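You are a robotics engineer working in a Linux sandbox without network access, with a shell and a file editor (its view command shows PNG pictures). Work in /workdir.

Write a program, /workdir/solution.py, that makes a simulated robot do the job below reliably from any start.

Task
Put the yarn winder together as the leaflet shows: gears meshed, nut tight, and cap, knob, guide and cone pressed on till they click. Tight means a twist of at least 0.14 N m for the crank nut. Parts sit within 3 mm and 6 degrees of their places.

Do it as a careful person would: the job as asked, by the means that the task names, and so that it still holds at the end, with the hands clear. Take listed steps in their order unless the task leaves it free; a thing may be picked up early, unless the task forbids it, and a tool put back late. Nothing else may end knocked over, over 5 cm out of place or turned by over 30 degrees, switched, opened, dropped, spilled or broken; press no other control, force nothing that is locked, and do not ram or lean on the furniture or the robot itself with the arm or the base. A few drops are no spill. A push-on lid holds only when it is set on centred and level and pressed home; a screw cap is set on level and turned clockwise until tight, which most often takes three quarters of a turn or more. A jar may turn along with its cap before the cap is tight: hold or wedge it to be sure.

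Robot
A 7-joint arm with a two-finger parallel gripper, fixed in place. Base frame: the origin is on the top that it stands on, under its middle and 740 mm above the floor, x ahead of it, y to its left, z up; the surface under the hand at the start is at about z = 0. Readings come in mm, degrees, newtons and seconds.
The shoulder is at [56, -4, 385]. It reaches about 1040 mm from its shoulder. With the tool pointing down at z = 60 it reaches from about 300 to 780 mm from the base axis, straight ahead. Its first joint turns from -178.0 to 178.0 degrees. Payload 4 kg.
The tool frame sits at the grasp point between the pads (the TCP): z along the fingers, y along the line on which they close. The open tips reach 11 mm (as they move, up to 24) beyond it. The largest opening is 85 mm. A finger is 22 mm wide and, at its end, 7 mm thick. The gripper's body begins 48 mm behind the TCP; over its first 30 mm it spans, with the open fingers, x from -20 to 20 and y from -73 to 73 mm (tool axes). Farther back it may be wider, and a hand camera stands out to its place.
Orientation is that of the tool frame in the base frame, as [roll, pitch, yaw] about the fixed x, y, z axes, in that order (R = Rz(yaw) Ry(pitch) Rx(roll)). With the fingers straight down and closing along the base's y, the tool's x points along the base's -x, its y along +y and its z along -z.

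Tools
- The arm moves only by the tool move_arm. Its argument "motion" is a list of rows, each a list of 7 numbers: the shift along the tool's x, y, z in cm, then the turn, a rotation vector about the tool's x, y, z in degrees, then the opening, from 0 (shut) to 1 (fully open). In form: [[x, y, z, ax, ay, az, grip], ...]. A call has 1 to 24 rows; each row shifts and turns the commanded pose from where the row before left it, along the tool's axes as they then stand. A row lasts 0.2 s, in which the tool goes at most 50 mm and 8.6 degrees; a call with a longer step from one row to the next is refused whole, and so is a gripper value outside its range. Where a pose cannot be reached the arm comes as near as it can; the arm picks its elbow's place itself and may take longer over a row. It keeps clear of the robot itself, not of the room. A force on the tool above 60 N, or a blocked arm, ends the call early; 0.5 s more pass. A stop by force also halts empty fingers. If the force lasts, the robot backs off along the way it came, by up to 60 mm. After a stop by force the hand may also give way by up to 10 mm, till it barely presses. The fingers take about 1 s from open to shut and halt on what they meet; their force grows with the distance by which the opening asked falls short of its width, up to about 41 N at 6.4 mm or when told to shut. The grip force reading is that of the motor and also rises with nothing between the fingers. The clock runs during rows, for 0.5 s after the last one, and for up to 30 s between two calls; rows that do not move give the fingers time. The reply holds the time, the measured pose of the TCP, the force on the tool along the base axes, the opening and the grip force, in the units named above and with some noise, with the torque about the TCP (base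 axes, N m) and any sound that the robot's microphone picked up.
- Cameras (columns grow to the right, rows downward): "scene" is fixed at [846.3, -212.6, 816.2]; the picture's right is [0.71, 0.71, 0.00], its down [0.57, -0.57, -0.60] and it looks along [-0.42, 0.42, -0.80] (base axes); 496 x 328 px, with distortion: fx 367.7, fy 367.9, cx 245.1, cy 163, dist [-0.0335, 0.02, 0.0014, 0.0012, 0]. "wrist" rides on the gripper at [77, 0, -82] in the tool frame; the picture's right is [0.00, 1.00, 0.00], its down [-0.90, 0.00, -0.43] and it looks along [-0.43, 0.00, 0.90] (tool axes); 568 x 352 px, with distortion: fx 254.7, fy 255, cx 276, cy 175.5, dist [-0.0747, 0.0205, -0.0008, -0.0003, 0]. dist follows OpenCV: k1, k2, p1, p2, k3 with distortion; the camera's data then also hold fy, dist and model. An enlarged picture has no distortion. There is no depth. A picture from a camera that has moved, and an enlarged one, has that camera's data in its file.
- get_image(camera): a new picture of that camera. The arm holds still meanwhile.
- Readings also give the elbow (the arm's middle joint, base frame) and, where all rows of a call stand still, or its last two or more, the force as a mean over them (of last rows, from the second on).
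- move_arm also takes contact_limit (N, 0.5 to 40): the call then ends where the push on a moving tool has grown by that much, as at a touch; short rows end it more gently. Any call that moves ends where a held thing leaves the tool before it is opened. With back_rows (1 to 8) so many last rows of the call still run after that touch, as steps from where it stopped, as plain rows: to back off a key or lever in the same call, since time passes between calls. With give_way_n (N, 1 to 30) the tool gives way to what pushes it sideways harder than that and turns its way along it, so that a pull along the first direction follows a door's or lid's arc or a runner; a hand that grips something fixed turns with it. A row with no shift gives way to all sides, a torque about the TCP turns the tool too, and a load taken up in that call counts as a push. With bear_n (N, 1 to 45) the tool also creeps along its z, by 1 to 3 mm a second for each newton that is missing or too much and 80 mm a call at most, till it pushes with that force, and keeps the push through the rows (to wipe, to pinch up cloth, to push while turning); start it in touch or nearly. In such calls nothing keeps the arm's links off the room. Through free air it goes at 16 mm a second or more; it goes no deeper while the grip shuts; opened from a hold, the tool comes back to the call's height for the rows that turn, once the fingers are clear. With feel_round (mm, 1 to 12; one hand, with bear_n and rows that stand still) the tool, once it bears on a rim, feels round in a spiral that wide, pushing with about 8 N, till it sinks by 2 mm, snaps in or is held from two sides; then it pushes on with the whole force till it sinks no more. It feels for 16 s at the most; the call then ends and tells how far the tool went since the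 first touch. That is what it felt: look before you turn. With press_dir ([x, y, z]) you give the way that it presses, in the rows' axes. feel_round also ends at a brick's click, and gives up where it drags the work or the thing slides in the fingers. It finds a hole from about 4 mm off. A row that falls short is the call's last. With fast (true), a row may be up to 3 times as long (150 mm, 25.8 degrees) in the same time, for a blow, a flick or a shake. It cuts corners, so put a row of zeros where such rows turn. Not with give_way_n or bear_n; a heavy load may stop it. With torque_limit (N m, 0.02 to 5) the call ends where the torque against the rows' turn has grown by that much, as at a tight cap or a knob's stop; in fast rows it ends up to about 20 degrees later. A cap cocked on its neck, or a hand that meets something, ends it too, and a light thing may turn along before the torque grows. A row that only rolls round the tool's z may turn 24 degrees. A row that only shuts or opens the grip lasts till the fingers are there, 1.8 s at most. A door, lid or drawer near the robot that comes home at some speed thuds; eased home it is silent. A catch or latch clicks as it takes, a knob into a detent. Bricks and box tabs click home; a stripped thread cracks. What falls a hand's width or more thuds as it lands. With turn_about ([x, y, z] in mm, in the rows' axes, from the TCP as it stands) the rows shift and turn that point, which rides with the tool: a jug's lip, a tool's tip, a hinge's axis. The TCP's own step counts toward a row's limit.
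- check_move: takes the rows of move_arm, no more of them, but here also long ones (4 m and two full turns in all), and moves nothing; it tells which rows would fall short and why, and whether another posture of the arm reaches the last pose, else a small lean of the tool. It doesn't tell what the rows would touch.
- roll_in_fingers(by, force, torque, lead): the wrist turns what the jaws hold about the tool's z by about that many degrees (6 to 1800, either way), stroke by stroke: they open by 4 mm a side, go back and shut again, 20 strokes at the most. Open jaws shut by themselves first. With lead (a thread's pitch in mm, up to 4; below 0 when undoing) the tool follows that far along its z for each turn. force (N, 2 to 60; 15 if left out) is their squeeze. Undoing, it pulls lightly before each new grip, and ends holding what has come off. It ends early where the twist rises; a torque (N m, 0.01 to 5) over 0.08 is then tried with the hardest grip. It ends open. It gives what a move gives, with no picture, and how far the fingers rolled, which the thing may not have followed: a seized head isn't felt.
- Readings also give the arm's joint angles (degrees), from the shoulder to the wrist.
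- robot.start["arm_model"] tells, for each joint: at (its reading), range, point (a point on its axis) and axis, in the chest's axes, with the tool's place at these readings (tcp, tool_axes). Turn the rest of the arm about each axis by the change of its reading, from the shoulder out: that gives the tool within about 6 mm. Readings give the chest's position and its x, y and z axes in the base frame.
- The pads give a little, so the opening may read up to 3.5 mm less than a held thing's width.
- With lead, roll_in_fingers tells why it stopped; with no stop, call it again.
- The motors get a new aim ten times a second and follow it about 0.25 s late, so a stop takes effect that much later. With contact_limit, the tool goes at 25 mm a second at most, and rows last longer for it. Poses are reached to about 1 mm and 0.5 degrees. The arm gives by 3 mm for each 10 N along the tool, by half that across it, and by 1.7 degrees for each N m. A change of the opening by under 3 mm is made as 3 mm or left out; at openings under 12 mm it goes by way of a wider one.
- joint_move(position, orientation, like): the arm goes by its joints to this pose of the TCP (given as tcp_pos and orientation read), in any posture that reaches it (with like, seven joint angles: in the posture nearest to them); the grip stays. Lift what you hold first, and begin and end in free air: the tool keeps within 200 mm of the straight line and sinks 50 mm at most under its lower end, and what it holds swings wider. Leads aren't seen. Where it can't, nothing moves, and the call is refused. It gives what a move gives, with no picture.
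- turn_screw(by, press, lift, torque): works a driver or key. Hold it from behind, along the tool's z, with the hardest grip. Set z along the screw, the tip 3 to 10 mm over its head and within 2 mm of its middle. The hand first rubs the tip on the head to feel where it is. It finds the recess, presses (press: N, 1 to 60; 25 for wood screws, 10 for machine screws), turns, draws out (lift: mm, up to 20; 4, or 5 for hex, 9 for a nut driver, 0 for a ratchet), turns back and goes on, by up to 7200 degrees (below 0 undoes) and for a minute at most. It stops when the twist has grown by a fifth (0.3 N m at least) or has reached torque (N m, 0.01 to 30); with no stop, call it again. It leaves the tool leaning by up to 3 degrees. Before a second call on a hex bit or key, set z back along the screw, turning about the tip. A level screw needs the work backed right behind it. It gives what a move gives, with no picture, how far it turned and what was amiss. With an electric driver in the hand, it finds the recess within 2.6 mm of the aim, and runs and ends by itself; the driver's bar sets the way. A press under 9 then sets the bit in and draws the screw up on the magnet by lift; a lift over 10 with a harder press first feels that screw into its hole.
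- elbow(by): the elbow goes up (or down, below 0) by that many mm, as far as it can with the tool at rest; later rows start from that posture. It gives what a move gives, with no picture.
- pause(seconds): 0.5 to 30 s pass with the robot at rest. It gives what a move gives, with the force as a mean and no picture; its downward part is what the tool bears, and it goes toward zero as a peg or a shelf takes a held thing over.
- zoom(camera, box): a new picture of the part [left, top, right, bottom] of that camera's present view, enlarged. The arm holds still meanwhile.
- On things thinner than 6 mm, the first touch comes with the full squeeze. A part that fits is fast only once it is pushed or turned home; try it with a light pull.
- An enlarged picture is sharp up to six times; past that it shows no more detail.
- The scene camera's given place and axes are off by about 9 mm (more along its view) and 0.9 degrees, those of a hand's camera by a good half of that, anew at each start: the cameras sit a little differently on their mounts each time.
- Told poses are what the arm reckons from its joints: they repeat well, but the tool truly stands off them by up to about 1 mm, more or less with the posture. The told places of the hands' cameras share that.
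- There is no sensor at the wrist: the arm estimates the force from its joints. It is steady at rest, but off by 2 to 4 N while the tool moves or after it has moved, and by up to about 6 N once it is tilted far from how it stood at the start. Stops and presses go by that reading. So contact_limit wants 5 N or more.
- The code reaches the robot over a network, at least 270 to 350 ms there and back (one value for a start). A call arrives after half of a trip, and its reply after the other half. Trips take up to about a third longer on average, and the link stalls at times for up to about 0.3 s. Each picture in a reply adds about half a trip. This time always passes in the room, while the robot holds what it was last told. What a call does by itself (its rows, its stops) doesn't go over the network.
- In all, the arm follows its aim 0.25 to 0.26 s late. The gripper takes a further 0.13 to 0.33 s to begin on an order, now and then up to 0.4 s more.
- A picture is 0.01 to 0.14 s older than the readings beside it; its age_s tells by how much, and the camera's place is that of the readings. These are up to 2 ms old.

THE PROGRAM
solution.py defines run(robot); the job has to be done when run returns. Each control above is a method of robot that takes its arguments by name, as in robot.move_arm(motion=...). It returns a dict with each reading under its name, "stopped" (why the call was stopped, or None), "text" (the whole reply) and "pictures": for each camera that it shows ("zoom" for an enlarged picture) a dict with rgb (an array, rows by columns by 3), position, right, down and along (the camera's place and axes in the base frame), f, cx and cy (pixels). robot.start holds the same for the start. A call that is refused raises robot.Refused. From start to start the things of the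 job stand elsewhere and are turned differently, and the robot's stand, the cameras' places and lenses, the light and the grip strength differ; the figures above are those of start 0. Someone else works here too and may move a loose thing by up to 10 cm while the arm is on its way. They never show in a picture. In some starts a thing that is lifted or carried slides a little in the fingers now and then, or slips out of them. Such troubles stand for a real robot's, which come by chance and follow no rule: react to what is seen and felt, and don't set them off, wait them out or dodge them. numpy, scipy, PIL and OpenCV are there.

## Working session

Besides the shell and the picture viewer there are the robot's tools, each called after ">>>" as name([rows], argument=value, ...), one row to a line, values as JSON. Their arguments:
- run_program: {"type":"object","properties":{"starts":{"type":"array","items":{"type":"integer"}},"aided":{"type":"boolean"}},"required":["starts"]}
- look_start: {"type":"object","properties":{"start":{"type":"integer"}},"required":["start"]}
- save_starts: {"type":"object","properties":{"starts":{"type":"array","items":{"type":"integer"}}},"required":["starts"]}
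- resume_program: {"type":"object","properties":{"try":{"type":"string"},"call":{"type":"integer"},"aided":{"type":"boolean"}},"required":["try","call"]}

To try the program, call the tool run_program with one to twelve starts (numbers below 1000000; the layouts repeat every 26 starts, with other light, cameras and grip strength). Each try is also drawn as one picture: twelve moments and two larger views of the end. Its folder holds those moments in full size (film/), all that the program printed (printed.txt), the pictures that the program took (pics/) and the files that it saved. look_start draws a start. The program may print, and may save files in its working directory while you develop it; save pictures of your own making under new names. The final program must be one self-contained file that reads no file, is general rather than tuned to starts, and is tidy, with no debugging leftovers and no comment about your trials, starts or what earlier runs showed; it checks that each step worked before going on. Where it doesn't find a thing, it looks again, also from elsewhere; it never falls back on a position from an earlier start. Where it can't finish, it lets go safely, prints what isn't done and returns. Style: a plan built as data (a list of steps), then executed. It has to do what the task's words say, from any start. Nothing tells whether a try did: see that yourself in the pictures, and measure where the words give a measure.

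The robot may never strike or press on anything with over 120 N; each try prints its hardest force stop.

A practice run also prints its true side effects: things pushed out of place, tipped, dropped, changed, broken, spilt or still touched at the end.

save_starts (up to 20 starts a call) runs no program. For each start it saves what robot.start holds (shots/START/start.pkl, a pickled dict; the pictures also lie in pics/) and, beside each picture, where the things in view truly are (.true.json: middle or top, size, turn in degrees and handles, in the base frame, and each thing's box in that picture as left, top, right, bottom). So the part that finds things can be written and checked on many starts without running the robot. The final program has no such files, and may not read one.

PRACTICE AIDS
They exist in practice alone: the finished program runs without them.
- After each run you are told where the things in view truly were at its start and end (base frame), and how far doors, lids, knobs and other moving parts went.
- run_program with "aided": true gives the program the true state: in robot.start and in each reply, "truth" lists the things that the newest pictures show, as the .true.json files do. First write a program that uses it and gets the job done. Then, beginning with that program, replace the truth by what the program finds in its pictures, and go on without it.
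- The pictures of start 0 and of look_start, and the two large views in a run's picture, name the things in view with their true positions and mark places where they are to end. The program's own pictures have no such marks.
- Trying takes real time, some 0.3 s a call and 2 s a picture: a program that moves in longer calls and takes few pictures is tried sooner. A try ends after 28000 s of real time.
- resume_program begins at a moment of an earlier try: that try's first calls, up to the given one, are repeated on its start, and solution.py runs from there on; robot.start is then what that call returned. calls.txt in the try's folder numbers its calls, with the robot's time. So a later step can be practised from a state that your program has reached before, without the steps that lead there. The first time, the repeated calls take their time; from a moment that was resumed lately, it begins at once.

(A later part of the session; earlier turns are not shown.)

```bash
cd /workdir && cat dev/wrap.py dev/build.sh dev/ed.py dev/o.py dev/v5.py dev/resume.py
```

```text
# ---- dev wrapper: logging only
import pickle, time, traceback
np.set_printoptions(suppress=True, linewidth=200, precision=1)
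_S = dict(t=0.0, n=0, truth={}, calls=[], fits=[], cpu=time.process_time())
_KNOWN = ('time_s', 'tcp_pos', 'orientation', 'force:', 'torque', 'finger_gap', 'grip_force', 'joint angles', 'elbow', 'joints allow', 'chest', 'mean')
def _log(*a):
    print(f"[{_S['t']:6.1f} #{_S['n']}]", *a)
def _wrap(cls, name, before=None, after=None):
    old = getattr(cls, name)
    def new(self, *a, **k):
        if before: before(self, *a, **k)
        r = old(self, *a, **k)
        if after: after(self, r, *a, **k)
        return r
    setattr(cls, name, new)
def _call(self, r, control, **k):
    _S['n'] += 1
    _S['t'] = r.get('time_s', _S['t'])
    for t in r.get('truth', None) or []: _S['truth'][t['name']] = t
    _S['calls'].append((control, k, {a: b for a, b in r.items()}))
    if control != 'zoom':
        extra = [l[:110] for l in r['text'].split('\n') if not l.startswith(_KNOWN)]
        opts = {a: b for a, b in k.items() if a not in ('motion', 'position', 'orientation', 'like', 'press_dir')}
        _log('   ', control[:5], len(k.get('motion', [])), opts or '', self.pose[:3, 3], f'tilt {angle_between(self.pose[:3, 2], -UP):.0f}', 'F', self.force, 'g', self.gap,
             self.joints.round().astype(int) if control[0] == 'j' else '', extra or '')
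_wrap(Arm, 'call', after=_call)
_old_call = Arm.call
def _call2(self, control, **k):
    try: return _old_call(self, control, **k)
    except Setback as e:
        _S['calls'].append((control, k, str(e))); _log('REFUSED', e); raise
Arm.call = _call2
def _desc(thing, find):
    if find.pose is None: return 'none'
    m = carry(find.pose, thing.shape.middle); t = _S['truth'].get(thing.name)
    return f"s={find.score:.2f} sup={find.support:.0f} at {m} tilt {angle_between(find.pose[:3, 2], UP):.1f} " + (f"err {m - t['centre']} ttilt {t['tilt']}" if t else '')
def _rec(self, r, view, thing, point):
    _log('recognise', thing.name, np.array(point), _desc(thing, r)); _S['fits'].append((view.n, thing.name, r.pose, r.score, view.camera.error))
_wrap(World, 'recognise', after=_rec)
def _mea(self, r, thing, pose, slack, axes=np.eye(3)):
    d = (carry(r.pose, thing.shape.middle) - carry(pose, thing.shape.middle)) @ axes
    _log('measure', thing.name, _desc(thing, r), 'moved', d.round(2).tolist(), turn_of(r.pose[:3, :3] @ pose[:3, :3].T) @ axes)
    _S['fits'].append((_S['n'], thing.name, r.pose, r.score, self.camera.error))
    t = [t for t in _S['calls'][-1][2].get('truth', None) or [] if t['name'] == thing.name]
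    if len(slack) > 1 and t:
        _log('INHAND', thing.name, 'true-pred', (t[0]['centre'] - carry(pose, thing.shape.middle)) @ axes, 'tilt', t[0]['tilt'], 'pred', round(angle_between(pose[:3, 2], UP)), 'grip', _S['last']['grip_force'])
_wrap(World, 'measure', after=_mea)
_wrap(Camera, 'take', after=lambda s, v, c: setattr(v, 'n', _S['n']))
_wrap(Camera, 'calibrate', after=lambda s, r, m, k: _log('calib', s.error[:3, 3], turn_of(s.error[:3, :3]).round(2).tolist(), 'base', r[0][:3, 3], round(heading(r[0][:3, 0]), 2), round(r[1], 2)))
_wrap(Hand, 'take', before=lambda s, p: _log('TAKE', p.part.name, f'cost {p.cost:.0f} width {p.width} tilts {angle_between((s.world.poses[p.part] @ p.hold)[:3, 2], -UP):.0f} {angle_between((p.target @ p.hold)[:3, 2], -UP):.0f} to', p.target[:3, 3], 'hold', p.hold[:3, 3]))
_wrap(Hand, 'inspect', before=lambda s, t: _log('inspect', t.name))
_wrap(Hand, 'look_anew', before=lambda s, t, p, d: _log('look for', t.name, p, d))
_wrap(Hand, 'let_go', before=lambda s, i: _log('let go at', s.load_pose[:3, 3], 'in base', carry(inverse(s.world.poses[BASE]), s.load_pose[:3, 3])))
_wrap(Job, 'height_seen', after=lambda s, r, seat: _log('SEEN', seat.part.name, round(r, 1), _S['truth'].get(seat.part.name, {}).get('centre')))
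_wrap(Job, 'thread', after=lambda s, r, seat, t: _log('threaded', round(s.height(seat), 1), 'off', (s.hand.load_pose - t)[:2, 3]))
_wrap(Job, 'attempt', before=lambda s, st: _log('=====', st.title, f"cpu {time.process_time() - _S['cpu']:.0f}"))
_BY = {t.name: t for t in (*LOOSE, BASE, LEAFLET)}
_S['ckpt'] = []
def _ckpt(job, step):
    w = job.world; nm = lambda c: [t.name for t in c]
    _S['ckpt'].append(dict(title=step.title, call=_S['n'], poses={t.name: p.copy() for t, p in w.poses.items()}, unknown=w.unknown.astype(np.float16), doubted=nm(w.doubted), fallen=nm(w.fallen), fixed=nm(w.fixed),
        last={t.name: p for t, p in w.last_known.items()}, error=job.camera.error, grey=job.camera.grey, opening=job.arm.opening, aim=job.arm.aim,
        cam={k: getattr(job.camera, k) for k in ('place', 'lens', 'distortion', 'size')}, readings={k: v for k, v in _S.get('last', {}).items() if k != 'pictures'}))
_wrap(Job, 'attempt', before=_ckpt)
_LIMIT = 1400
def _guard(self, control, **k):
    if _S['t'] - _S.setdefault('t_step', 0) > 330 or _S['t'] > _LIMIT: raise RuntimeError('dev time limit')
_wrap(Arm, 'call', before=_guard)
_wrap(Job, 'attempt', before=lambda s, st: _S.update(t_step=_S['t'] or _S['start'].get('time_s', 0)))
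def _keep(self, r): _S['last'] = r
_wrap(Arm, 'note', before=_keep)
def _restore(robot, C):
    global PLAN
    def cam_init(self, arm):
        self.arm = arm; self.error = C['error']; self.grey = C['grey']; self.__dict__.update(C['cam'])
    Camera.__init__ = cam_init
    old_arm = Arm.__init__
    def arm_init(self, robot):
        self.robot = robot; self.clicks = 0; self.note(C['readings']); self.opening = C['opening']; self.aim = C.get('aim', self.pose)
    Arm.__init__ = arm_init
    def job_init(job, r, robot):
        w = job.world; w.poses = {_BY[n]: p for n, p in C['poses'].items()}; w.unknown = C['unknown'].astype(np.float32)
        for k in ('doubted', 'fallen', 'fixed'): setattr(w, k, {_BY[n] for n in C[k]})
        w.last_known = {_BY[n]: p for n, p in C['last'].items()}
    _wrap(Job, '__init__', after=job_init)
    PLAN = PLAN[[s.title for s in PLAN].index(C['title']):]
    _S['n'] = C['call']
_RESUME = None
_STOP = None
_run = run
def run(robot):
    _S['start'] = dict(robot.start)
    global PLAN
    if _RESUME:
        import base64, zlib
        _restore(robot, pickle.loads(zlib.decompress(base64.b64decode(_RESUME))))
    if _STOP: PLAN = PLAN[:[_STOP in s.title for s in PLAN].index(True) + 1]
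    try: _run(robot)
    except Exception: print(traceback.format_exc())
    _log('END', f"cpu {time.process_time() - _S['cpu']:.0f}")
    pickle.dump(_S, open('log.pkl', 'wb'))
#!/bin/sh
# build.sh [final]
cd /workdir; cat src/*.py > solution.py
[ "$1" = final ] || cat dev/wrap.py >> solution.py
python3 -m py_compile solution.py && python3 -c "import solution" && wc -l solution.py
M={'H':'src/00_head.py','S':'src/10_shapes.py','A':'src/20_arm.py','V':'src/30_vision.py','W':'src/40_world.py','P':'src/50_plan.py','N':'src/60_hand.py','J':'src/70_job.py','D':'dev/wrap.py'}
def sub(fn,old,new,cnt=1):
    fn=M.get(fn,fn)
    s=open(fn).read(); assert old in s,(fn,old); assert cnt!=1 or s.count(old)==1,('ambiguous',fn,old); open(fn,'w').write(s.replace(old,new) if cnt!=1 else s.replace(old,new,1))
def between(fn,a,b,new):
    fn=M.get(fn,fn)
    s=open(fn).read(); assert s.count(a)==1,(a,s.count(a)); i=s.index(a); j=s.index(b,i+1) if b else len(s); open(fn,'w').write(s[:i]+new+s[j:])
# offline access to a run's log
import sys,pickle,glob,time; sys.path.insert(0,'dev')
exec(''.join(open(f).read() for f in sorted(glob.glob('src/*.py'))))
from fit0 import grid as mont
np.set_printoptions(precision=2,suppress=True,linewidth=200)
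BY={t.name:t for t in (*LOOSE,BASE,LEAFLET)}
class FR:
    class Refused(Exception): pass
def log(t): return pickle.load(open(glob.glob(f'runs/{t}*/log.pkl')[0],'rb'))
def job_at(D,title,nth=0):
    r=FR(); r.start=D['start']; J=Job(r); C=[c for c in D['ckpt'] if title in c['title']][nth]; w=J.world
    if C['readings']: J.arm.note(C['readings'])
    J.camera.error,J.camera.grey=C['error'],C['grey']; w.poses={BY[n]:p for n,p in C['poses'].items()}; w.unknown=C['unknown'].astype(np.float32)
    for k in ('doubted','fallen','fixed'): setattr(w,k,{BY[n] for n in C[k]})
    return J
def calls(D): return [c for c in D['calls'] if not isinstance(c[2],str)]
def view(D,J,n):
    C=calls(D); n0=D['ckpt'][0]['call']; gap=[c[2]['finger_gap'] for c in C[:n-n0] if 'finger_gap' in c[2]]
    p=C[n-1-n0][2]['pictures']['zoom']; v=View(p,J.camera,gap[-1] if gap else 0); v.rgb=p['rgb']; return v
def overlay(v,items,sc=1):
    im=cv2.resize(v.rgb,None,fx=sc,fy=sc,interpolation=cv2.INTER_CUBIC)[:,:,::-1].copy()
    for th,pose in items:
        if pose is None: continue
        P,_,O=th.shape.edges(carry(inverse(pose),v.eye[:3,3])) if th.shape.forms else (th.shape.solids[0].surface(20),0,np.ones((999,3)))
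        for u,o in zip(v.project(carry(pose,P)),O): cv2.circle(im,tuple(np.round(((u+.5)*sc-.5)*8).astype(int).clip(-99999,99999).tolist()),9,(0,255,0) if o.any() else (255,0,255),-1,cv2.LINE_AA,3)
    return im
def hmap(room):
    h=room.heights; return cv2.applyColorMap(np.uint8(np.clip(np.where(h<0,0,np.sqrt(np.maximum(h,0))*8+30),0,255)),cv2.COLORMAP_TURBO)[50:790,160:960][::-1,::-1].copy()
def fits(D,lo=0,hi=1e9,name='',cols=5,out='out/a.png',size=300):
    J=job_at(D,'',-1); ims=[]
    for n,nm,pose,score,err in D['fits']:
        if lo<=n<=hi and name in nm:
            J.camera.error=err; im=overlay(view(D,J,n),[(BY[nm],pose)]); im=cv2.resize(im[:,im.shape[1]//2-im.shape[0]//2:][:,:im.shape[0]],(size,size),interpolation=cv2.INTER_AREA)
            cv2.putText(im,f'{n} {nm.split()[-1]} {score:.2f}',(4,size-8),0,.55,(0,255,255),2); ims.append(im)
    mont(ims,cols,out); print(len(ims))
# offline planner check with the real Job logic and stubbed motions
import sys; sys.path.insert(0,'dev')
from v4 import *
import v1
exec(open('src/60_hand.py').read()+open('src/70_job.py').read(),v1.__dict__); from v1 import *
def one(f):
    D,cam,W=world(f); r=FR(); r.start=D['start']; J=Job(r); J.world=J.hand.world=W; out=[]; t0=time.time(); H=J.hand
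    J.arm.joints=np.array([30,30,0,90,0,60,0.]); H.inspect=lambda t:None
    def take(p):
        if os.environ.get("VV"): out.append(str(p.target[:3,3].round())+str(p.target[:3,2].round(1)))
        out.append(f"{p.part.name.split()[-1][:4]}:R{p.cost:.0f}({tl(W.poses[p.part]@p.hold)},{tl(p.target@p.hold)}{'E' if p.width==40 else ''}{'^' if p.part is KNOB and p.target[2,2]>.9 else ''})"); W.poses[p.part]=p.target
    H.take=take; H.put_down=lambda t:None
    for st in PLAN:
        if st.action is not Job.mount: continue
        seat=st.arguments[0]; th=seat.part
        if th in W.poses:
            try:
                J.clear_base(); T=J.choose_transfer(seat)
                if th in (KNOB,GUIDE,CONE) or T.cost>45: out.append(f"{th.name.split()[-1][:4]}:{T.cost:.0f}({tl(W.poses[th]@T.hold)},{tl(T.target@T.hold)})")
                W.poses[th]=T.target
            except Setback as e: out.append(f'FAIL[{e}]'); W.poses[th]=J.home(seat)
        else: W.poses[th]=J.home(seat)
        W.fixed.add(th)
    return f"{f[14:16]} {' '.join(out)} {time.time()-t0:.0f}s"
if __name__=='__main__':
    from multiprocessing import Pool
    fs=[f for f in FILES if len(sys.argv)<2 or f[14:16] in sys.argv[1:]]
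    with Pool(2) as p:
        for s in p.imap(one,fs): print(s,flush=True)
# resume.py TRY 'title part' ['stop title part'] : builds solution.py that resumes there; prints the call number
import sys,pickle,zlib,base64,os
os.system('dev/build.sh')
s=open('solution.py').read()
if sys.argv[1]!='-':
    D=pickle.load(open(f'runs/{sys.argv[1]}/log.pkl','rb')); C=[c for c in D['ckpt'] if sys.argv[2] in c['title']][0]
    s=s.replace('_RESUME = None','_RESUME = '+repr(base64.b64encode(zlib.compress(pickle.dumps(C))).decode())); print(C['title'],'call',C['call'])
if len(sys.argv)>3: s=s.replace('_STOP = None',f'_STOP = {sys.argv[3]!r}')
open('solution.py','w').write(s)
```

```bash
cd /workdir && cat src/30_vision.py
```

```text
# --------------------------------------------------------------------------------------- vision

@dataclass(frozen=True)
class Colour:
    """A wedge about grey in the plane of log(red / green) and log(blue / green).

    `shades` bounds the log of its brightness against that of the table near it; with `gloss`,
    its dark faces may mirror the table's blue.
    """
    hue: float
    least: float
    most: float
    width: float
    flare: float = 0.0
    shades: tuple = None
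    gloss: float = 0.0


TABLE = Colour(136, 0.135, 0.48, 0.12)
BLUE = Colour(134, 0.43, 2.0, 0.2)
BLACK = Colour(-55, -0.145, 0.16, 0.15, shades=(-9, -0.15), gloss=0.4)
GREY = Colour(-55, -0.145, 0.08, 0.08)
WHITE = Colour(-55, -0.145, 0.06, 0.08, shades=(-0.45, 9))
CREAM = Colour(-60, -0.145, 0.22, 0.08, shades=(-0.45, 9))
RED = Colour(-3, 0.2, 3.0, 0.03, 0.25)
YELLOW = Colour(-79, 0.35, 3.0, 0.02, 0.18)
WOOD = Colour(-52, 0.14, 0.7, 0.03, 0.22)
GREY_FROM_TABLE = np.array([0.205, -0.195], np.float32)


def picture_pose(picture):
    axes = np.array([picture['right'], picture['down'], picture['along']], float).T
    return frame(picture['position'], Rotation.from_matrix(axes).as_matrix())


def sample(image, pixels):
    """The image's values at an array of pixels that has two axes before the last."""
    pixels = np.clip(pixels, -9, 9999).astype(np.float32)
    return cv2.remap(image, pixels[..., 0], pixels[..., 1], cv2.INTER_LINEAR)


def outlines(corners, size, grow=0):
    """A mask of the convex hulls of some sets of pixels."""
    mask = np.zeros(size, np.uint8)
    for pixels in corners:
        hull = cv2.convexHull(np.round(np.clip(pixels, -9999, 9999) * 8).astype(np.int32))
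        cv2.fillConvexPoly(mask, hull, 1, shift=3)
    return (cv2.dilate(mask, np.ones((2 * grow + 1,) * 2)) if grow else mask) > 0


class View:
    """One undistorted picture of the hand camera."""

    def __init__(self, picture, camera, gap):
        self.camera, self.told = camera, picture_pose(picture)
        self.tool = self.told @ inverse(camera.place)
        self.hand = [solid.moved(self.tool) for solid in fingers(gap)]
        self.focal, self.centre = picture['f'], np.array([picture['cx'], picture['cy']])
        self.size = picture['rgb'].shape[:2]
        self.logs = np.log(cv2.GaussianBlur(np.asarray(picture['rgb'], np.float32), (0, 0), 0.8) + 8)
        self.chroma = self.logs[..., ::2] - self.logs[..., 1:2]

    @property
    def eye(self):
        return self.told @ self.camera.error

    def project(self, points):
        local = carry(inverse(self.eye), points)
        return local[..., :2] / np.maximum(local[..., 2:], 1e-3) * self.focal + self.centre

    def shows(self, points, blockers=(), border=3):
        """Which points lie in the picture with neither the hand nor a blocker in front."""
        pixels, eye = self.project(points), self.eye[:3, 3]
        seen = ((pixels >= border) & (pixels < np.array(self.size[::-1]) - 1 - border)).all(-1)
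        for solid in (*self.hand, *blockers):
            seen[seen] = ~solid.hides(points[seen], eye)
        return seen

    def grain(self, point):
        """How many mm a pixel spans at the point."""
        return carry(inverse(self.eye), point)[2] / self.focal

    def at_height(self, pixel, height):
        ray = self.eye[:3, :3] @ (*(pixel - self.centre) / self.focal, 1)
        return self.eye[:3, 3] + ray * (height - self.eye[2, 3]) / ray[2]

    def cover(self, solids, grow=0):
        return outlines([self.project(solid.corners) for solid in solids], self.size, grow)

    def shade(self):
        """The log of each pixel's brightness against that of the table near it."""
        light, table = self.logs.mean(2), self.likeness(TABLE) + 1e-4
        sums = cv2.GaussianBlur(cv2.resize(np.dstack([light * table, table]), (48, 30), interpolation=cv2.INTER_AREA),
                                (0, 0), self.focal / 100)
        return light - cv2.resize(sums[..., 0] / sums[..., 1], self.size[::-1])

    def likeness(self, colour):
        """For each pixel, from 0 to 1, how surely it has the colour."""
        axes = turn(0, 0, colour.hue)[:2, :2].astype(np.float32)
        along, across = cv2.split(cv2.transform(self.chroma - self.camera.grey, axes.T))
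        least = colour.least + (colour.gloss * np.clip(self.shade + 0.5, -0.6, 0) if colour.gloss else 0)
        inside = np.minimum(np.minimum(along - least, colour.most - along),
                            colour.width + colour.flare * along - np.abs(across))
        if colour.shades:
            inside = np.minimum(inside, 0.2 * np.minimum(self.shade - colour.shades[0], colour.shades[1] - self.shade))
        return np.clip(0.5 + inside / 0.04, 0, 1)


class Camera:
    """The hand camera, with the error of its told place and the tint in which it shows grey."""

    def __init__(self, arm):
        picture = arm.robot.start['pictures']['wrist']
        self.arm = arm
        self.place = inverse(arm.pose) @ picture_pose(picture)
        self.error = frame()
        self.grey = None
        self.lens = np.array([[picture['f'], 0, picture['cx']], [0, picture['f'], picture['cy']], [0, 0, 1]])
        self.distortion = np.array(picture.get('dist', np.zeros(5)), float)
        self.size = np.array(picture['rgb'].shape[1::-1])

    def take(self, corners):
        reply = self.arm.call('zoom', camera='wrist', box=[int(round(c)) for c in corners])
        return View(reply['pictures']['zoom'], self, self.arm.gap)

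    def wide(self):
        return self.take([0, 0, *self.size])

    def close(self, point, radius):
        """An enlarged picture of a ball about the point."""
        local = carry(inverse(self.arm.pose @ self.place @ self.error), point)
        local[2] = max(local[2], 0.5 * length(local))
        pixel = cv2.projectPoints(local[None], np.zeros(3), np.zeros(3), self.lens, self.distortion)[0][0, 0]
        half = self.size * np.clip(self.lens[0, 0] * radius * length(local) / local[2] ** 2 / self.size[1], 1 / 12, 0.5)
        pixel = np.clip(pixel, half, self.size - half)
        return self.take([*pixel - half, *pixel + half])

    def balance(self, views):
        """Learns the tint of grey from the table, the bluest large thing in the views."""
        chroma = np.vstack([view.chroma[view.logs.mean(2) > 3.8] for view in views])
        blueness = chroma[:, 1] - chroma[:, 0]
        self.grey = np.median(chroma[blueness > np.percentile(blueness, 97) - 0.15], 0) + GREY_FROM_TABLE

    def calibrate(self, measured, marks):
        """Fits the error so that all views agree on a thing that stands on the table.

        `measured` lists each view with the pose that it shows; `marks` are points of the thing.
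        Gives the pose that they agree on, and the misfit that is left.
        """
        seen = [(view, view.project(carry(pose, marks)), view.grain(pose[:3, 3])) for view, pose in measured]
        guess = frame(measured[0][1][:3, 3] * (1, 1, 0), turn(0, 0, heading(measured[0][1][:3, 0])))
        slack = np.array([5, 5, 6, 0.6, 0.6, 0.6, 30, 30, 0.5, 0.1, 0.1, 5])

        def misfit(errors):
            self.error = frame(errors[:3], turn(*errors[3:6]))
            points = carry(guess @ frame(errors[6:9], turn(*errors[9:])), marks)
            return np.r_[errors / slack, np.ravel([(view.project(points) - pixels) * grain / 0.4 for view, pixels, grain in seen])]

        errors = optimize.least_squares(misfit, np.zeros(12)).x
        return guess @ frame(errors[6:9], turn(*errors[9:])), np.sqrt(np.mean(misfit(errors) ** 2))


@dataclass
class Find:
    """A fitted pose, the share of its edges that were found, and their number beyond chance."""
    pose: np.ndarray = None
    score: float = 0.0
    support: float = -math.inf

    def beats(self, other):
        """Whether this is so much the better fit that chance does not explain it."""
        return self.support > other.support + 4 and self.score > 1.3 * other.score


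def find_edges(view, like, shape, pose, reach, blockers):
    """Seeks the shape's edges within `reach` mm of where the pose puts them.

    Gives for each edge point in view its place, the direction of the search, the offset found
    and a weight, and also what share of the points was in view.
    """
    eye = view.eye[:3, 3]
    points, tangents, outward = shape.edges(carry(inverse(pose), eye))
    points = carry(pose, points)
    seen = view.shows(points, blockers)
    points, tangents, outward = points[seen], tangents[seen] @ pose[:3, :3].T, outward[seen] @ pose[:3, :3].T
    if len(points) < 4:
        return np.zeros((0, 3)), np.zeros((0, 3)), np.zeros(0), np.zeros(0), 0.0
    across = unit(np.cross(points - eye, tangents))
    across[(across * outward).sum(1) < 0] *= -1
    grain = view.grain(points.mean(0))
    reach = max(reach, 2 * grain)
    count = math.ceil(2 * reach / grain) + 6
    offsets = np.arange(-count, count + 1) * grain / 2
    pixels = view.project(points)
    strides = view.project(points + across) - pixels
    lines = pixels[:, None] + strides[:, None] * offsets[:, None]
    aside = unit(strides[:, None, ::-1] * (1, -1))
    profiles = np.mean([sample(view.logs, lines + aside * k) for k in (-1.5, 0, 1.5)], 0)
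    slope = np.linalg.norm(profiles[:, 6:-4] - profiles[:, 4:-6], axis=2)
    before, peak, after = slope[:, :-2], slope[:, 1:-1], slope[:, 2:]
    colours = sample(like, lines)
    inner, outer = colours[:, :-12], colours[:, 12:]
    fitting = np.where(outward.any(1)[:, None], (0.15 + 0.85 * inner) * (1 - 0.35 * outer), 0.7)
    weights = np.clip((peak - 0.015) / 0.07, 0, 1) * fitting * (peak >= after) * (peak > before)
    offsets = offsets[6:-6]
    best = np.arange(len(points)), (weights * np.exp(-(offsets / reach) ** 2)).argmax(1)
    bend = np.minimum(before[best] - 2 * peak[best] + after[best], -1e-9)
    found = offsets[best[1]] + np.clip((before[best] - after[best]) / bend, -1, 1) * grain / 4
    return points, across, found, weights[best], seen.mean()


def fit(thing, pose, views, slack, blockers=(), axes=np.eye(3), reaches=(4, 2, 1, 0.6)):
    """Moves the pose until the thing's edges lie on those in the views.

    `slack` says how far it may be off along and about `axes`.
    """
    likes = [view.likeness(thing.colour) for view in views]
    stiffness, total = 1 / np.square(slack), np.zeros(6)
    for reach in reaches:
        pivot = carry(pose, thing.shape.middle)
        rows, offsets, weights, grains, shares = [], [], [], [], []
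        for view, like in zip(views, likes):
            points, across, found, weight, share = find_edges(view, like, thing.shape, pose, reach, blockers)
            rows.append(np.c_[across @ axes, np.radians(np.cross(points - pivot, across) @ axes)])
            offsets.append(found)
            weights.append(weight)
            grains.append(np.full(len(found), view.grain(pivot)))
            shares.append(share)
        rows, offsets, weights, grains = map(np.concatenate, (rows, offsets, weights, grains))
        if len(rows) < 8:
            return Find(pose)
        noise, step = np.maximum(0.25, 0.7 * grains), np.zeros(6)
        for spread in np.linspace(reach, reach / 4, 8):
            trust = weights / (1 + ((offsets - rows @ step) / np.maximum(spread, noise)) ** 2) ** 2 / (2 * noise) ** 2
            step = np.linalg.solve(rows.T @ (rows * trust[:, None]) + np.diag(stiffness),
                                   rows.T @ (offsets * trust) - stiffness * total)
        total += step
        pose = frame(pivot + axes @ step[:3], turn(*axes @ step[3:])) @ shifted(pose, -pivot)
    agreement = weights * np.exp(-((offsets - rows @ step) / (2 * noise)) ** 2)
    return Find(pose, agreement.mean() * min(1.0, 2 * max(shares)), (agreement - 0.22).sum())


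def match_silhouettes(view, evidence, shape, poses):
    """Slides each pose, at its height, to where its silhouette takes in the most evidence.

    The poses share the place of their middle. Gives them best first, each with its mean evidence.
    """
    cells = 64
    middle = carry(poses[0], shape.middle)
    scale = shape.radius / 16 / view.grain(middle)
    corner = view.project(middle) - scale * cells / 2
    patch = sample(cv2.GaussianBlur(evidence, (0, 0), scale / 2.5),
                   corner + scale * np.dstack(np.meshgrid(*[np.arange(cells)] * 2)))
    corners = [(view.project(solid.corners @ poses[:, :3, :3].transpose(0, 2, 1) + poses[:, None, :3, 3]) - corner) / scale
               for solid in shape.bulk]
    stamps = np.array([outlines(pixels, (cells, cells)) for pixels in zip(*corners)], np.float32)
    sums = fft.irfft2(fft.rfft2(patch) * fft.rfft2(stamps).conj())
    sums = np.roll(sums, (14, 14), (1, 2))[:, :29, :29].reshape(len(poses), -1)
    matches = []
    for i in np.argsort(-sums.max(1))[:200]:
        down, right = np.array(divmod(sums[i].argmax(), 29)) - 14
        was = carry(poses[i], shape.middle)
        now = view.at_height(view.project(was) + scale * np.array([right, down]), was[2])
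        matches.append((shifted(poses[i], now - was), sums[i].max() / stamps[i].sum()))
    return matches
```

```bash
cd /workdir && cat src/40_world.py
```

```text
# --------------------------------------------------------------------------------------- things

@dataclass(frozen=True, eq=False)
class Grip:
    """The round stretch of a part that the pads may close on, and its length if it can be held by its ends."""
    width: float
    low: float
    high: float
    ends: float = 0.0
    axis: np.ndarray = field(default_factory=frame)


@dataclass(frozen=True, eq=False)
class Rest:
    """A way to lie: the tilts of the thing's axis, and how many headings and rolls tell it apart."""
    tilts: tuple = (0,)
    headings: int = 1
    rolls: int = 1
    floor: float = 0.0
    slack: tuple = (10, 10, 0.5, 0.3, 0.3, 10)


@dataclass(frozen=True, eq=False)
class Thing:
    """Its first rest is the one that it comes in. `settle` decides what its outline leaves open.

    `face` points to the side from which it is best seen; a fit has to score `sure` to count.
    """
    name: str
    shape: Shape
    colour: Colour
    rests: tuple = ()
    grip: Grip = None
    settle: callable = None
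    face: tuple = (0, 0, 0)
    sure: float = 0.3

    def laid(self, axes, floor=0.0):
        """The pose with these axes that has its middle over the origin and its foot on `floor`."""
        middle = axes @ self.shape.middle
        return frame((-middle[0], -middle[1], floor - (self.shape.cloud @ axes[2]).min()), axes)

    @functools.cache
    def resting(self, rest):
        axis = self.grip.axis[:3, :3] if self.grip else np.eye(3)
        return np.array([self.laid(pointing(yaw, tilt) @ turn(0, 0, roll) @ axis.T, rest.floor)
                         for tilt in rest.tilts for yaw in np.arange(0, 360, 360 / rest.headings)
                         for roll in np.arange(0, 360, 360 / rest.rolls)])


def find_spin(marks, view, pose, blockers):
    """The pose, turned about its z so that the marks lie where the view shows bare metal."""
    poses = [spun(pose, angle) for angle in range(0, 360, 2)]
    points = np.array([carry(turned, marks) for turned in poses])
    metal = sample(cv2.GaussianBlur(view.likeness(GREY), (0, 0), 1.5 / view.grain(pose[:3, 3])), view.project(points))
    return poses[(metal * view.shows(points.reshape(-1, 3), blockers).reshape(metal.shape)).sum(1).argmax()]


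def find_pin(view, pose, blockers):
    """The crank gear's pose, turned so that its pin is where the view shows it."""
    pose = find_spin(carry(CRANK_PIN, np.outer((4, 8, 12, 16), UP)), view, pose, blockers)
    found = fit(PIN, pose @ CRANK_PIN, [view], (2, 2, 0.5, 0.2, 0.2, 1), blockers, reaches=(2, 1, 0.6))
    return spun(pose, heading(carry(inverse(pose), found.pose[:3, 3])))


def find_bore(view, pose, blockers):
    """The knob's pose, end for end if need be: its groove is nearer to the end with the bore."""
    rim = circle(48)
    rim = rim[rim @ unit(carry(inverse(pose), view.eye[:3, 3]) * (1, 1, 0)) > 0.7] * 8.45
    heights = np.arange(10, 30.1, 0.2)
    light = sample(view.logs.mean(2), view.project(carry(pose, rim + UP * heights[:, None, None]))).mean(1)
    groove = heights[(ndimage.median_filter(light, 21) - light).argmax()]
    return pose if groove < 20 else pose @ frame(UP * 40, turn(180, 0, 0))


def find_hub(view, pose, blockers):
    """The cone's pose, rolled about its barrel so that its slanting hub is where the view shows it."""
    poses = [spun(pose @ BARREL, angle) @ inverse(BARREL) for angle in range(0, 360, 12)]
    flange = [CONE_SHAPE.solids[0].moved(pose), *blockers]
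    return max(poses, key=lambda rolled: fit(HUB, rolled, [view], (1,) * 6, flange, reaches=(1.2,)).support)


def lying(tilt):
    return Rest((tilt,), 36, slack=(10, 10, 0.5, 1, 1, 10))


ANY_WAY = (10, 10, 6, 10, 10, 10)
UPRIGHT, UPSIDE_DOWN, PROPPED = Rest(), Rest((180,)), Rest((15,), 8, floor=2, slack=ANY_WAY)

BASE = Thing('base', BASE_SHAPE, CREAM, (Rest(headings=72, slack=(10, 10, 8, 0.5, 0.5, 10)),))
LEAFLET = Thing('leaflet', LEAFLET_SHAPE, WHITE)
BLOCK = Thing('peg block', BLOCK_SHAPE, WOOD, (Rest(headings=48),), sure=0.6)
PIN = Thing('crank pin', PIN_SHAPE, GREY)
HUB = Thing('hub of the cone', Shape(CONE_SHAPE.forms[1:], CONE_SHAPE.solids[3:]), WHITE)
SMALL_GEAR = Thing('small gear', SMALL_GEAR_SHAPE, WHITE, (UPRIGHT, lying(108)), Grip(19, 18, 40))
IDLER = Thing('idler gear', IDLER_SHAPE, YELLOW, (UPRIGHT, PROPPED), Grip(19, 12.5, 24))
CRANK_GEAR = Thing('crank gear', CRANK_GEAR_SHAPE, RED, (UPRIGHT, PROPPED), Grip(21.6, 12.5, 24), find_pin)
NUT = Thing('crank nut', NUT_SHAPE, BLACK, (UPRIGHT, lying(90)), Grip(26, 2.5, 15))
CAP = Thing('axle cap', CAP_SHAPE, BLUE, (UPRIGHT, lying(90), UPSIDE_DOWN), Grip(18, 2.2, 13), sure=0.4)
KNOB = Thing('crank knob', KNOB_SHAPE, WOOD, (lying(90), UPRIGHT), Grip(17, 10, 37, ends=40), find_bore, sure=0.45)
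GUIDE = Thing('yarn guide', GUIDE_SHAPE, BLACK, (Rest(floor=4, slack=(10, 10, 0.5, 1, 1, 10)), lying(90)),
              Grip(16, 23, 49), functools.partial(find_spin, EYELET))
CONE = Thing('winding cone', CONE_SHAPE, WHITE, (Rest((107, 92, 77), 24, 4, slack=ANY_WAY),),
             Grip(33, 8, 80, axis=BARREL), find_hub, face=(0, 0, -1), sure=0.38)
LOOSE = (BLOCK, CONE, CRANK_GEAR, IDLER, SMALL_GEAR, GUIDE, NUT, KNOB, CAP)


# ---------------------------------------------------------------------------------------- world

CORNER, EXTENT = np.array([-400.0, -1120.0]), np.array([1680, 2240])
COARSE, FINE = 8, 2
BARE, TALL = -99.0, 900.0


def grid(cell, corner=CORNER, extent=EXTENT):
    """The middles of the cells of a grid on the table, as an array of points by x and y."""
    xs, ys = (start + np.arange(cell / 2, size, cell) for start, size in zip(corner, extent))
    return np.stack(np.broadcast_arrays(xs[:, None], ys, 0.0), -1)


class Room:
    """The height of everything that is in the hand's way, over each spot of the table."""

    def __init__(self, unknown, clouds):
        self.heights = np.kron(unknown, np.ones((COARSE // FINE,) * 2, np.float32))
        for cloud in clouds:
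            np.maximum.at(self.heights, self.cells(cloud), cloud[:, 2])
        self.grown = {}

    def cells(self, points):
        return tuple(np.clip(((points[..., i] - CORNER[i]) / FINE).astype(int), 0, self.heights.shape[i] - 1)
                     for i in (0, 1))

    def clears(self, poses, cloud, aside, above):
        """For each pose, whether the cloud keeps these distances beside and above everything."""
        if aside not in self.grown:
            cells = round(aside / FINE)
            square = cv2.dilate(self.heights, np.ones((2 * (cells // 2) + 1,) * 2, np.uint8))
            cross = cv2.getStructuringElement(cv2.MORPH_CROSS, (3, 3))
            self.grown[aside] = np.maximum(cv2.dilate(square, cross, iterations=cells - cells // 2), 0)
        points = np.float32(cloud) @ np.float32(poses[:, :3, :3].transpose(0, 2, 1)) + np.float32(poses[:, None, :3, 3])
        return (points[..., 2] > self.grown[aside][self.cells(points)] + above).all(1)

    def space(self, points):
        """How far each point on the table is from the nearest thing."""
        taken = cv2.dilate(self.heights, np.ones((3, 3), np.uint8)) > 0
        return cv2.distanceTransform(np.uint8(~taken), cv2.DIST_L2, 5)[self.cells(points)] * FINE


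class World:
    """What the pictures have shown: where the known things are, and how tall the rest may be."""

    def __init__(self, camera):
        self.camera = camera
        self.poses = {}
        self.doubted = set(LOOSE)
        self.fallen = set()
        self.decoys = []
        self.views = []
        self.last_known = {}
        self.fixed = {BASE, LEAFLET}
        self.ground = grid(COARSE)
        self.unknown = np.full(self.ground.shape[:2], TALL, np.float32)

    def solids(self, *without):
        return [solid.moved(pose) for thing, pose in self.poses.items() if thing not in without
                for solid in thing.shape.solids]

    def middle(self, thing):
        return carry(self.poses[thing], thing.shape.middle)

    def room(self, *without):
        out = self.ground - SHOULDER
        radius, ahead = np.hypot(out[..., 0], out[..., 1]), out[..., 0] > 0.25 * np.abs(out[..., 1])
        unknown = np.where(radius < np.where(ahead, 490, 230), np.minimum(self.unknown, 300), self.unknown)
        unknown[STAND.solids[0].distance(self.ground) < 12] = BARE
        if LEAFLET in self.poses:
            unknown[LEAFLET_SHAPE.solids[1].moved(self.poses[LEAFLET]).distance(self.ground) < 14] = BARE
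        return Room(unknown, [STAND.cloud] + [carry(pose, thing.shape.cloud) for thing, pose in self.poses.items()
                                              if thing not in without])

    def carve(self, view):
        """Lowers the unknown to the lines of sight that end on the table or on a known thing."""
        free = cv2.morphologyEx(np.uint8(view.likeness(TABLE) > 0.5), cv2.MORPH_CLOSE, np.ones((3, 3), np.uint8))
        count, labels, stats, _ = cv2.connectedComponentsWithStats(free)
        free = (labels > 0) & (stats[labels, cv2.CC_STAT_AREA] > 1500)
        free = (free | view.cover(self.solids(LEAFLET, *self.doubted), 4)) & ~view.cover(view.hand, 3)
        for level in range(0, 450, 15):
            higher = self.unknown > level
            columns, rows = np.round(np.clip(view.project(self.ground[higher] + UP * level), -1, 9999)).astype(int).T
            seen = (columns >= 0) & (rows >= 0) & (columns < view.size[1]) & (rows < view.size[0])
            seen[seen] = free[rows[seen], columns[seen]]
            self.unknown[higher] = np.where(seen, level or BARE, self.unknown[higher])

    def map_out(self, base):
        """Starts afresh from this pose of the base and the views taken so far."""
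        self.poses = {BASE: frame(base[:3, 3] * (1, 1, 0), turn(0, 0, heading(base[:3, 0])))}
        self.unknown[:] = TALL
        for view in self.views:
            self.carve(view)
        self.place_leaflet()

    def place_leaflet(self):
        """Finds the leaflet by its lower edge: a line of its length that faces the base, with table in front."""
        along = np.arange(-200, 201, 10)
        marks = [(x, y, -1) for x in along for y in (10, 26)] + [(x, y, 1) for x in along for y in (-10, -22)]
        marks = np.array(marks + [(x, y, 3) for x in (-238, -224, 224, 238) for y in (-10, 0, 10)], float)
        bare = np.float32(self.unknown < 0) * 2 - 1
        best = 0.45
        for yaw in range(-24, 25, 2):
            axes = spun(self.poses[BASE], yaw)[:3, :3]
            feet = carry(self.poses[BASE], grid(6, (-150, 50), (300, 300)).reshape(-1, 3))
            cells = (feet[:, None, :2] + marks[:, :2] @ axes[:2, :2].T - CORNER) / COARSE - 0.5
            scores = sample(bare, cells[..., ::-1]) @ marks[:, 2] / np.abs(marks[:, 2]).sum()
            if scores.max() > best:
                best, self.poses[LEAFLET] = scores.max(), frame(feet[scores.argmax()] * (1, 1, 0), axes)

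    def evidence(self, view, thing):
        """For each pixel: 1 where it may show the thing, below 0 where it shows something else."""
        like = view.likeness(thing.colour)
        evidence = like - (1 - like) * (0.3 + 0.7 * view.likeness(TABLE))
        alike = [other for other in self.poses if other not in (thing, *self.doubted)
                 and (other is LEAFLET or other.colour is thing.colour or {other.colour, thing.colour} == {CREAM, WHITE})]
        others = [solid.moved(self.poses[other]) for other in alike for solid in other.shape.solids]
        evidence[view.cover(view.hand + others, 2)] = -0.1
        return evidence

    def sightings(self, view, thing):
        """Places where the view shows a patch of the thing's colour and size on the table."""
        bulk = thing.shape.bulk[0].moved(thing.resting(thing.rests[0])[0])
        size = np.sqrt(np.sort(bulk.half)[1:].prod())
        centre = self.poses.get(BASE, frame(view.eye[:3, 3]))[:2, 3]
        points = grid(max(2.5, size / 4), centre - 620, (1240, 1240)) + UP * bulk.pose[2, 3]
        pixels, spread = view.project(points), size / max(2.5, size / 4)
        like = sample(np.maximum(self.evidence(view, thing), 0), pixels)
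        table = cv2.GaussianBlur(sample(view.likeness(TABLE), pixels), (0, 0), 1.6 * spread)
        near, round_about = (cv2.GaussianBlur(like, (0, 0), k * spread) for k in (0.55, 1.6))
        promise = (near - round_about) * np.minimum(table * 4, 1) * (STAND.solids[0].distance(points) > 20)
        peaks = (promise > 0.15) & (promise == ndimage.maximum_filter(promise, int(3 * spread)))
        far = np.linalg.norm(points[peaks][:, :2] - centre, axis=1) / 480
        return list(points[peaks][np.argsort(-promise[peaks] / (1 + far ** 6))])

    def floor_under(self, view, thing, point):
        """The height of the surface that a fallen thing lies on, if the view shows it at the point."""
        tops = [0.0]
        for other in (self.fixed | {BLOCK}) & set(self.poses) - {LEAFLET}:
            bulk = other.shape.bulk[0].moved(self.poses[other])
            top = bulk.corners[:, 2].max()
            if bulk.distance(view.at_height(view.project(point), top + 10) - UP * 11) < 0:
                tops.append(top)
        return max(tops) if thing in self.fallen else 0.0

    def holders(self, thing):
        """The poses in which the thing may stand in a holder."""
        return [self.poses[BLOCK] @ hole for hole in BLOCK_HOLES] if thing is GUIDE and BLOCK in self.poses else []

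    def guesses(self, view, thing, point):
        """Poses, each with its slack, that may explain the thing's colour near the point."""
        if thing in self.poses and length(self.middle(thing) - point) < 25:
            yield self.poses[thing], (3, 3, 0.5, 1, 1, 3)
        if self.holders(thing):
            yield from ((pose, (2, 2, 0.5, 1, 1, 3)) for pose in self.holders(thing)
                        if length(pose[:2, 3] - point[:2]) < 40)
            if thing not in self.fallen:
                return
        evidence = self.evidence(view, thing)
        for rest in thing.rests if thing in self.fallen else thing.rests[:1]:
            poses = thing.resting(rest).copy()
            poses[:, 2, 3] += self.floor_under(view, thing, point)
            poses[:, :2, 3] += view.at_height(view.project(point), carry(poses[0], thing.shape.middle)[2])[:2]
            tried, matches = [], match_silhouettes(view, evidence, thing.shape, poses)
            for pose, fill in matches:
                axis = (pose @ thing.grip.axis)[:3, 2] if thing.grip else pose[:3, 0]
                is_new = all(angle_between(axis, other) > 12 for other in tried)
                if is_new and len(tried) < 6 and fill > max(0.1, 0.7 * matches[0][1]):
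                    tried.append(axis)
                    yield pose, rest.slack

    def recognise(self, view, thing, point):
        """The find that best explains what the view shows near the point."""
        blockers = self.solids(thing, *self.doubted)

        def best_fit(guesses):
            reaches = np.geomspace(max(2.0, thing.shape.radius / 10), 0.6, 5)
            return max(((fit(thing, pose, [view], slack, blockers, reaches=reaches), slack) for pose, slack in guesses),
                       key=lambda pair: pair[0].support, default=(Find(), None))

        best, slack = best_fit(self.guesses(view, thing, point))
        if 0 < best.score < thing.sure + 0.15 and thing.shape.radius < 45:
            best, _ = best_fit((shifted(best.pose, step), slack) for step in [0 * UP, *circle(6) * 3.5, *circle(9) * 7.5])
        if thing in self.fallen and best.score > 0:
            leaning = fit(thing, best.pose, [view], ANY_WAY, blockers)
            best, slack = (leaning, ANY_WAY) if leaning.beats(best) else (best, slack)
        if thing.settle and best.score > thing.sure / 2:
            best = fit(thing, thing.settle(view, best.pose, blockers), [view], slack, blockers, reaches=(2, 1, 0.6))
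        return best

    def portrait(self, thing, point):
        return self.camera.close(point, 1.25 * thing.shape.radius + 12)

    def examine(self, thing, point):
        """Takes a close picture at the point and tells whether the thing is there; notes its pose."""
        find = self.recognise(self.portrait(thing, point), thing, point)
        if find.score > thing.sure:
            self.poses[thing], self.last_known[thing] = find.pose, carry(find.pose, thing.shape.middle)
            self.doubted.discard(thing)
        else:
            self.decoys.append((thing, point))
        return find.score > thing.sure

    def measure(self, thing, pose, slacks, axes=np.eye(3)):
        """Takes a close picture of the thing and fits it, with a later slack only where that is clearly better."""
        view, best = self.portrait(thing, carry(pose, thing.shape.middle)), Find(pose)
        for slack in slacks:
            find = fit(thing, pose, [view], slack, self.solids(thing, *self.doubted), axes)
            best = find if find.beats(best) else best
        return best

    def resettle(self, thing):
        """Sees how a thing that sits on its post is turned by now."""
        self.poses[thing] = thing.settle(self.portrait(thing, self.middle(thing)), self.poses[thing], self.solids(thing))

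    def lose(self, thing, pose):
        """Notes that the thing has fallen somewhere near the pose."""
        self.doubted.add(thing)
        self.fallen.add(thing)
        self.last_known[thing] = pose[:3, 3] * (1, 1, 0)

    def promising(self, thing, points):
        """The points, with those last at which the thing was sought in vain."""
        return sorted(points, key=lambda point: sum(sought is thing and length(point - decoy) < 25
                                                    for sought, decoy in self.decoys))

    def leads(self, thing):
        """Places about which to look for the thing, the likeliest first."""
        if thing in self.last_known:
            yield from [self.last_known[thing]] * 2
        elif self.holders(thing):
            yield from [self.middle(BLOCK)] * 2
        else:
            seen = [self.sightings(view, thing)[:2] for view in self.views]
            yield from self.promising(thing, [point for points in itertools.zip_longest(*seen)
                                              for point in points if point is not None])[:3]
        yield from self.middle(BASE) + np.vstack([np.zeros(3), circle(8) * 300])

    def nearest_part(self, part):
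        """The loose part that lies closest to this one, if any is within a finger's reach."""
        cloud = carry(self.poses[part], part.shape.cloud)
        gaps = {other: min(solid.moved(self.poses[other]).distance(cloud).min() for solid in other.shape.solids)
                for other in self.poses if other.grip and other not in (part, *self.fixed)}
        return min((other for other in gaps if gaps[other] < 60), key=gaps.get, default=None)

    def has_left(self, view, thing):
        """Whether the view shows bare table where the thing was."""
        bulk = thing.shape.bulk[0]
        points = carry(self.poses[thing] @ bulk.pose, circle(8) * bulk.half * 0.5)
        points = points[view.shows(points, self.solids(thing), 8)]
        bare = view.likeness(TABLE) - view.likeness(thing.colour)
        return len(points) > 4 and np.median(sample(bare, view.project(points)[None])) > 0.5

    def glance(self):
        """Takes a wide picture, notices what has moved, and seeks all that is in doubt."""
        view = self.camera.wide()
        self.doubted |= {thing for thing in self.poses if thing not in self.fixed and self.has_left(view, thing)}
        if GUIDE in self.doubted - self.fallen:
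            self.doubted.add(BLOCK)
        for thing in LOOSE:
            if thing in self.doubted:
                points = [carry(pose, thing.shape.middle) for pose in self.holders(thing)]
                if thing in self.fallen or not points:
                    points += self.sightings(view, thing)
                points = [point for point in points if view.shows(point[None], border=12)[0]
                          and angle_between(view.eye[:3, 3] - point, UP) < 55]
                any(self.examine(thing, point) for point in self.promising(thing, points)[:2])
        self.carve(view)
```

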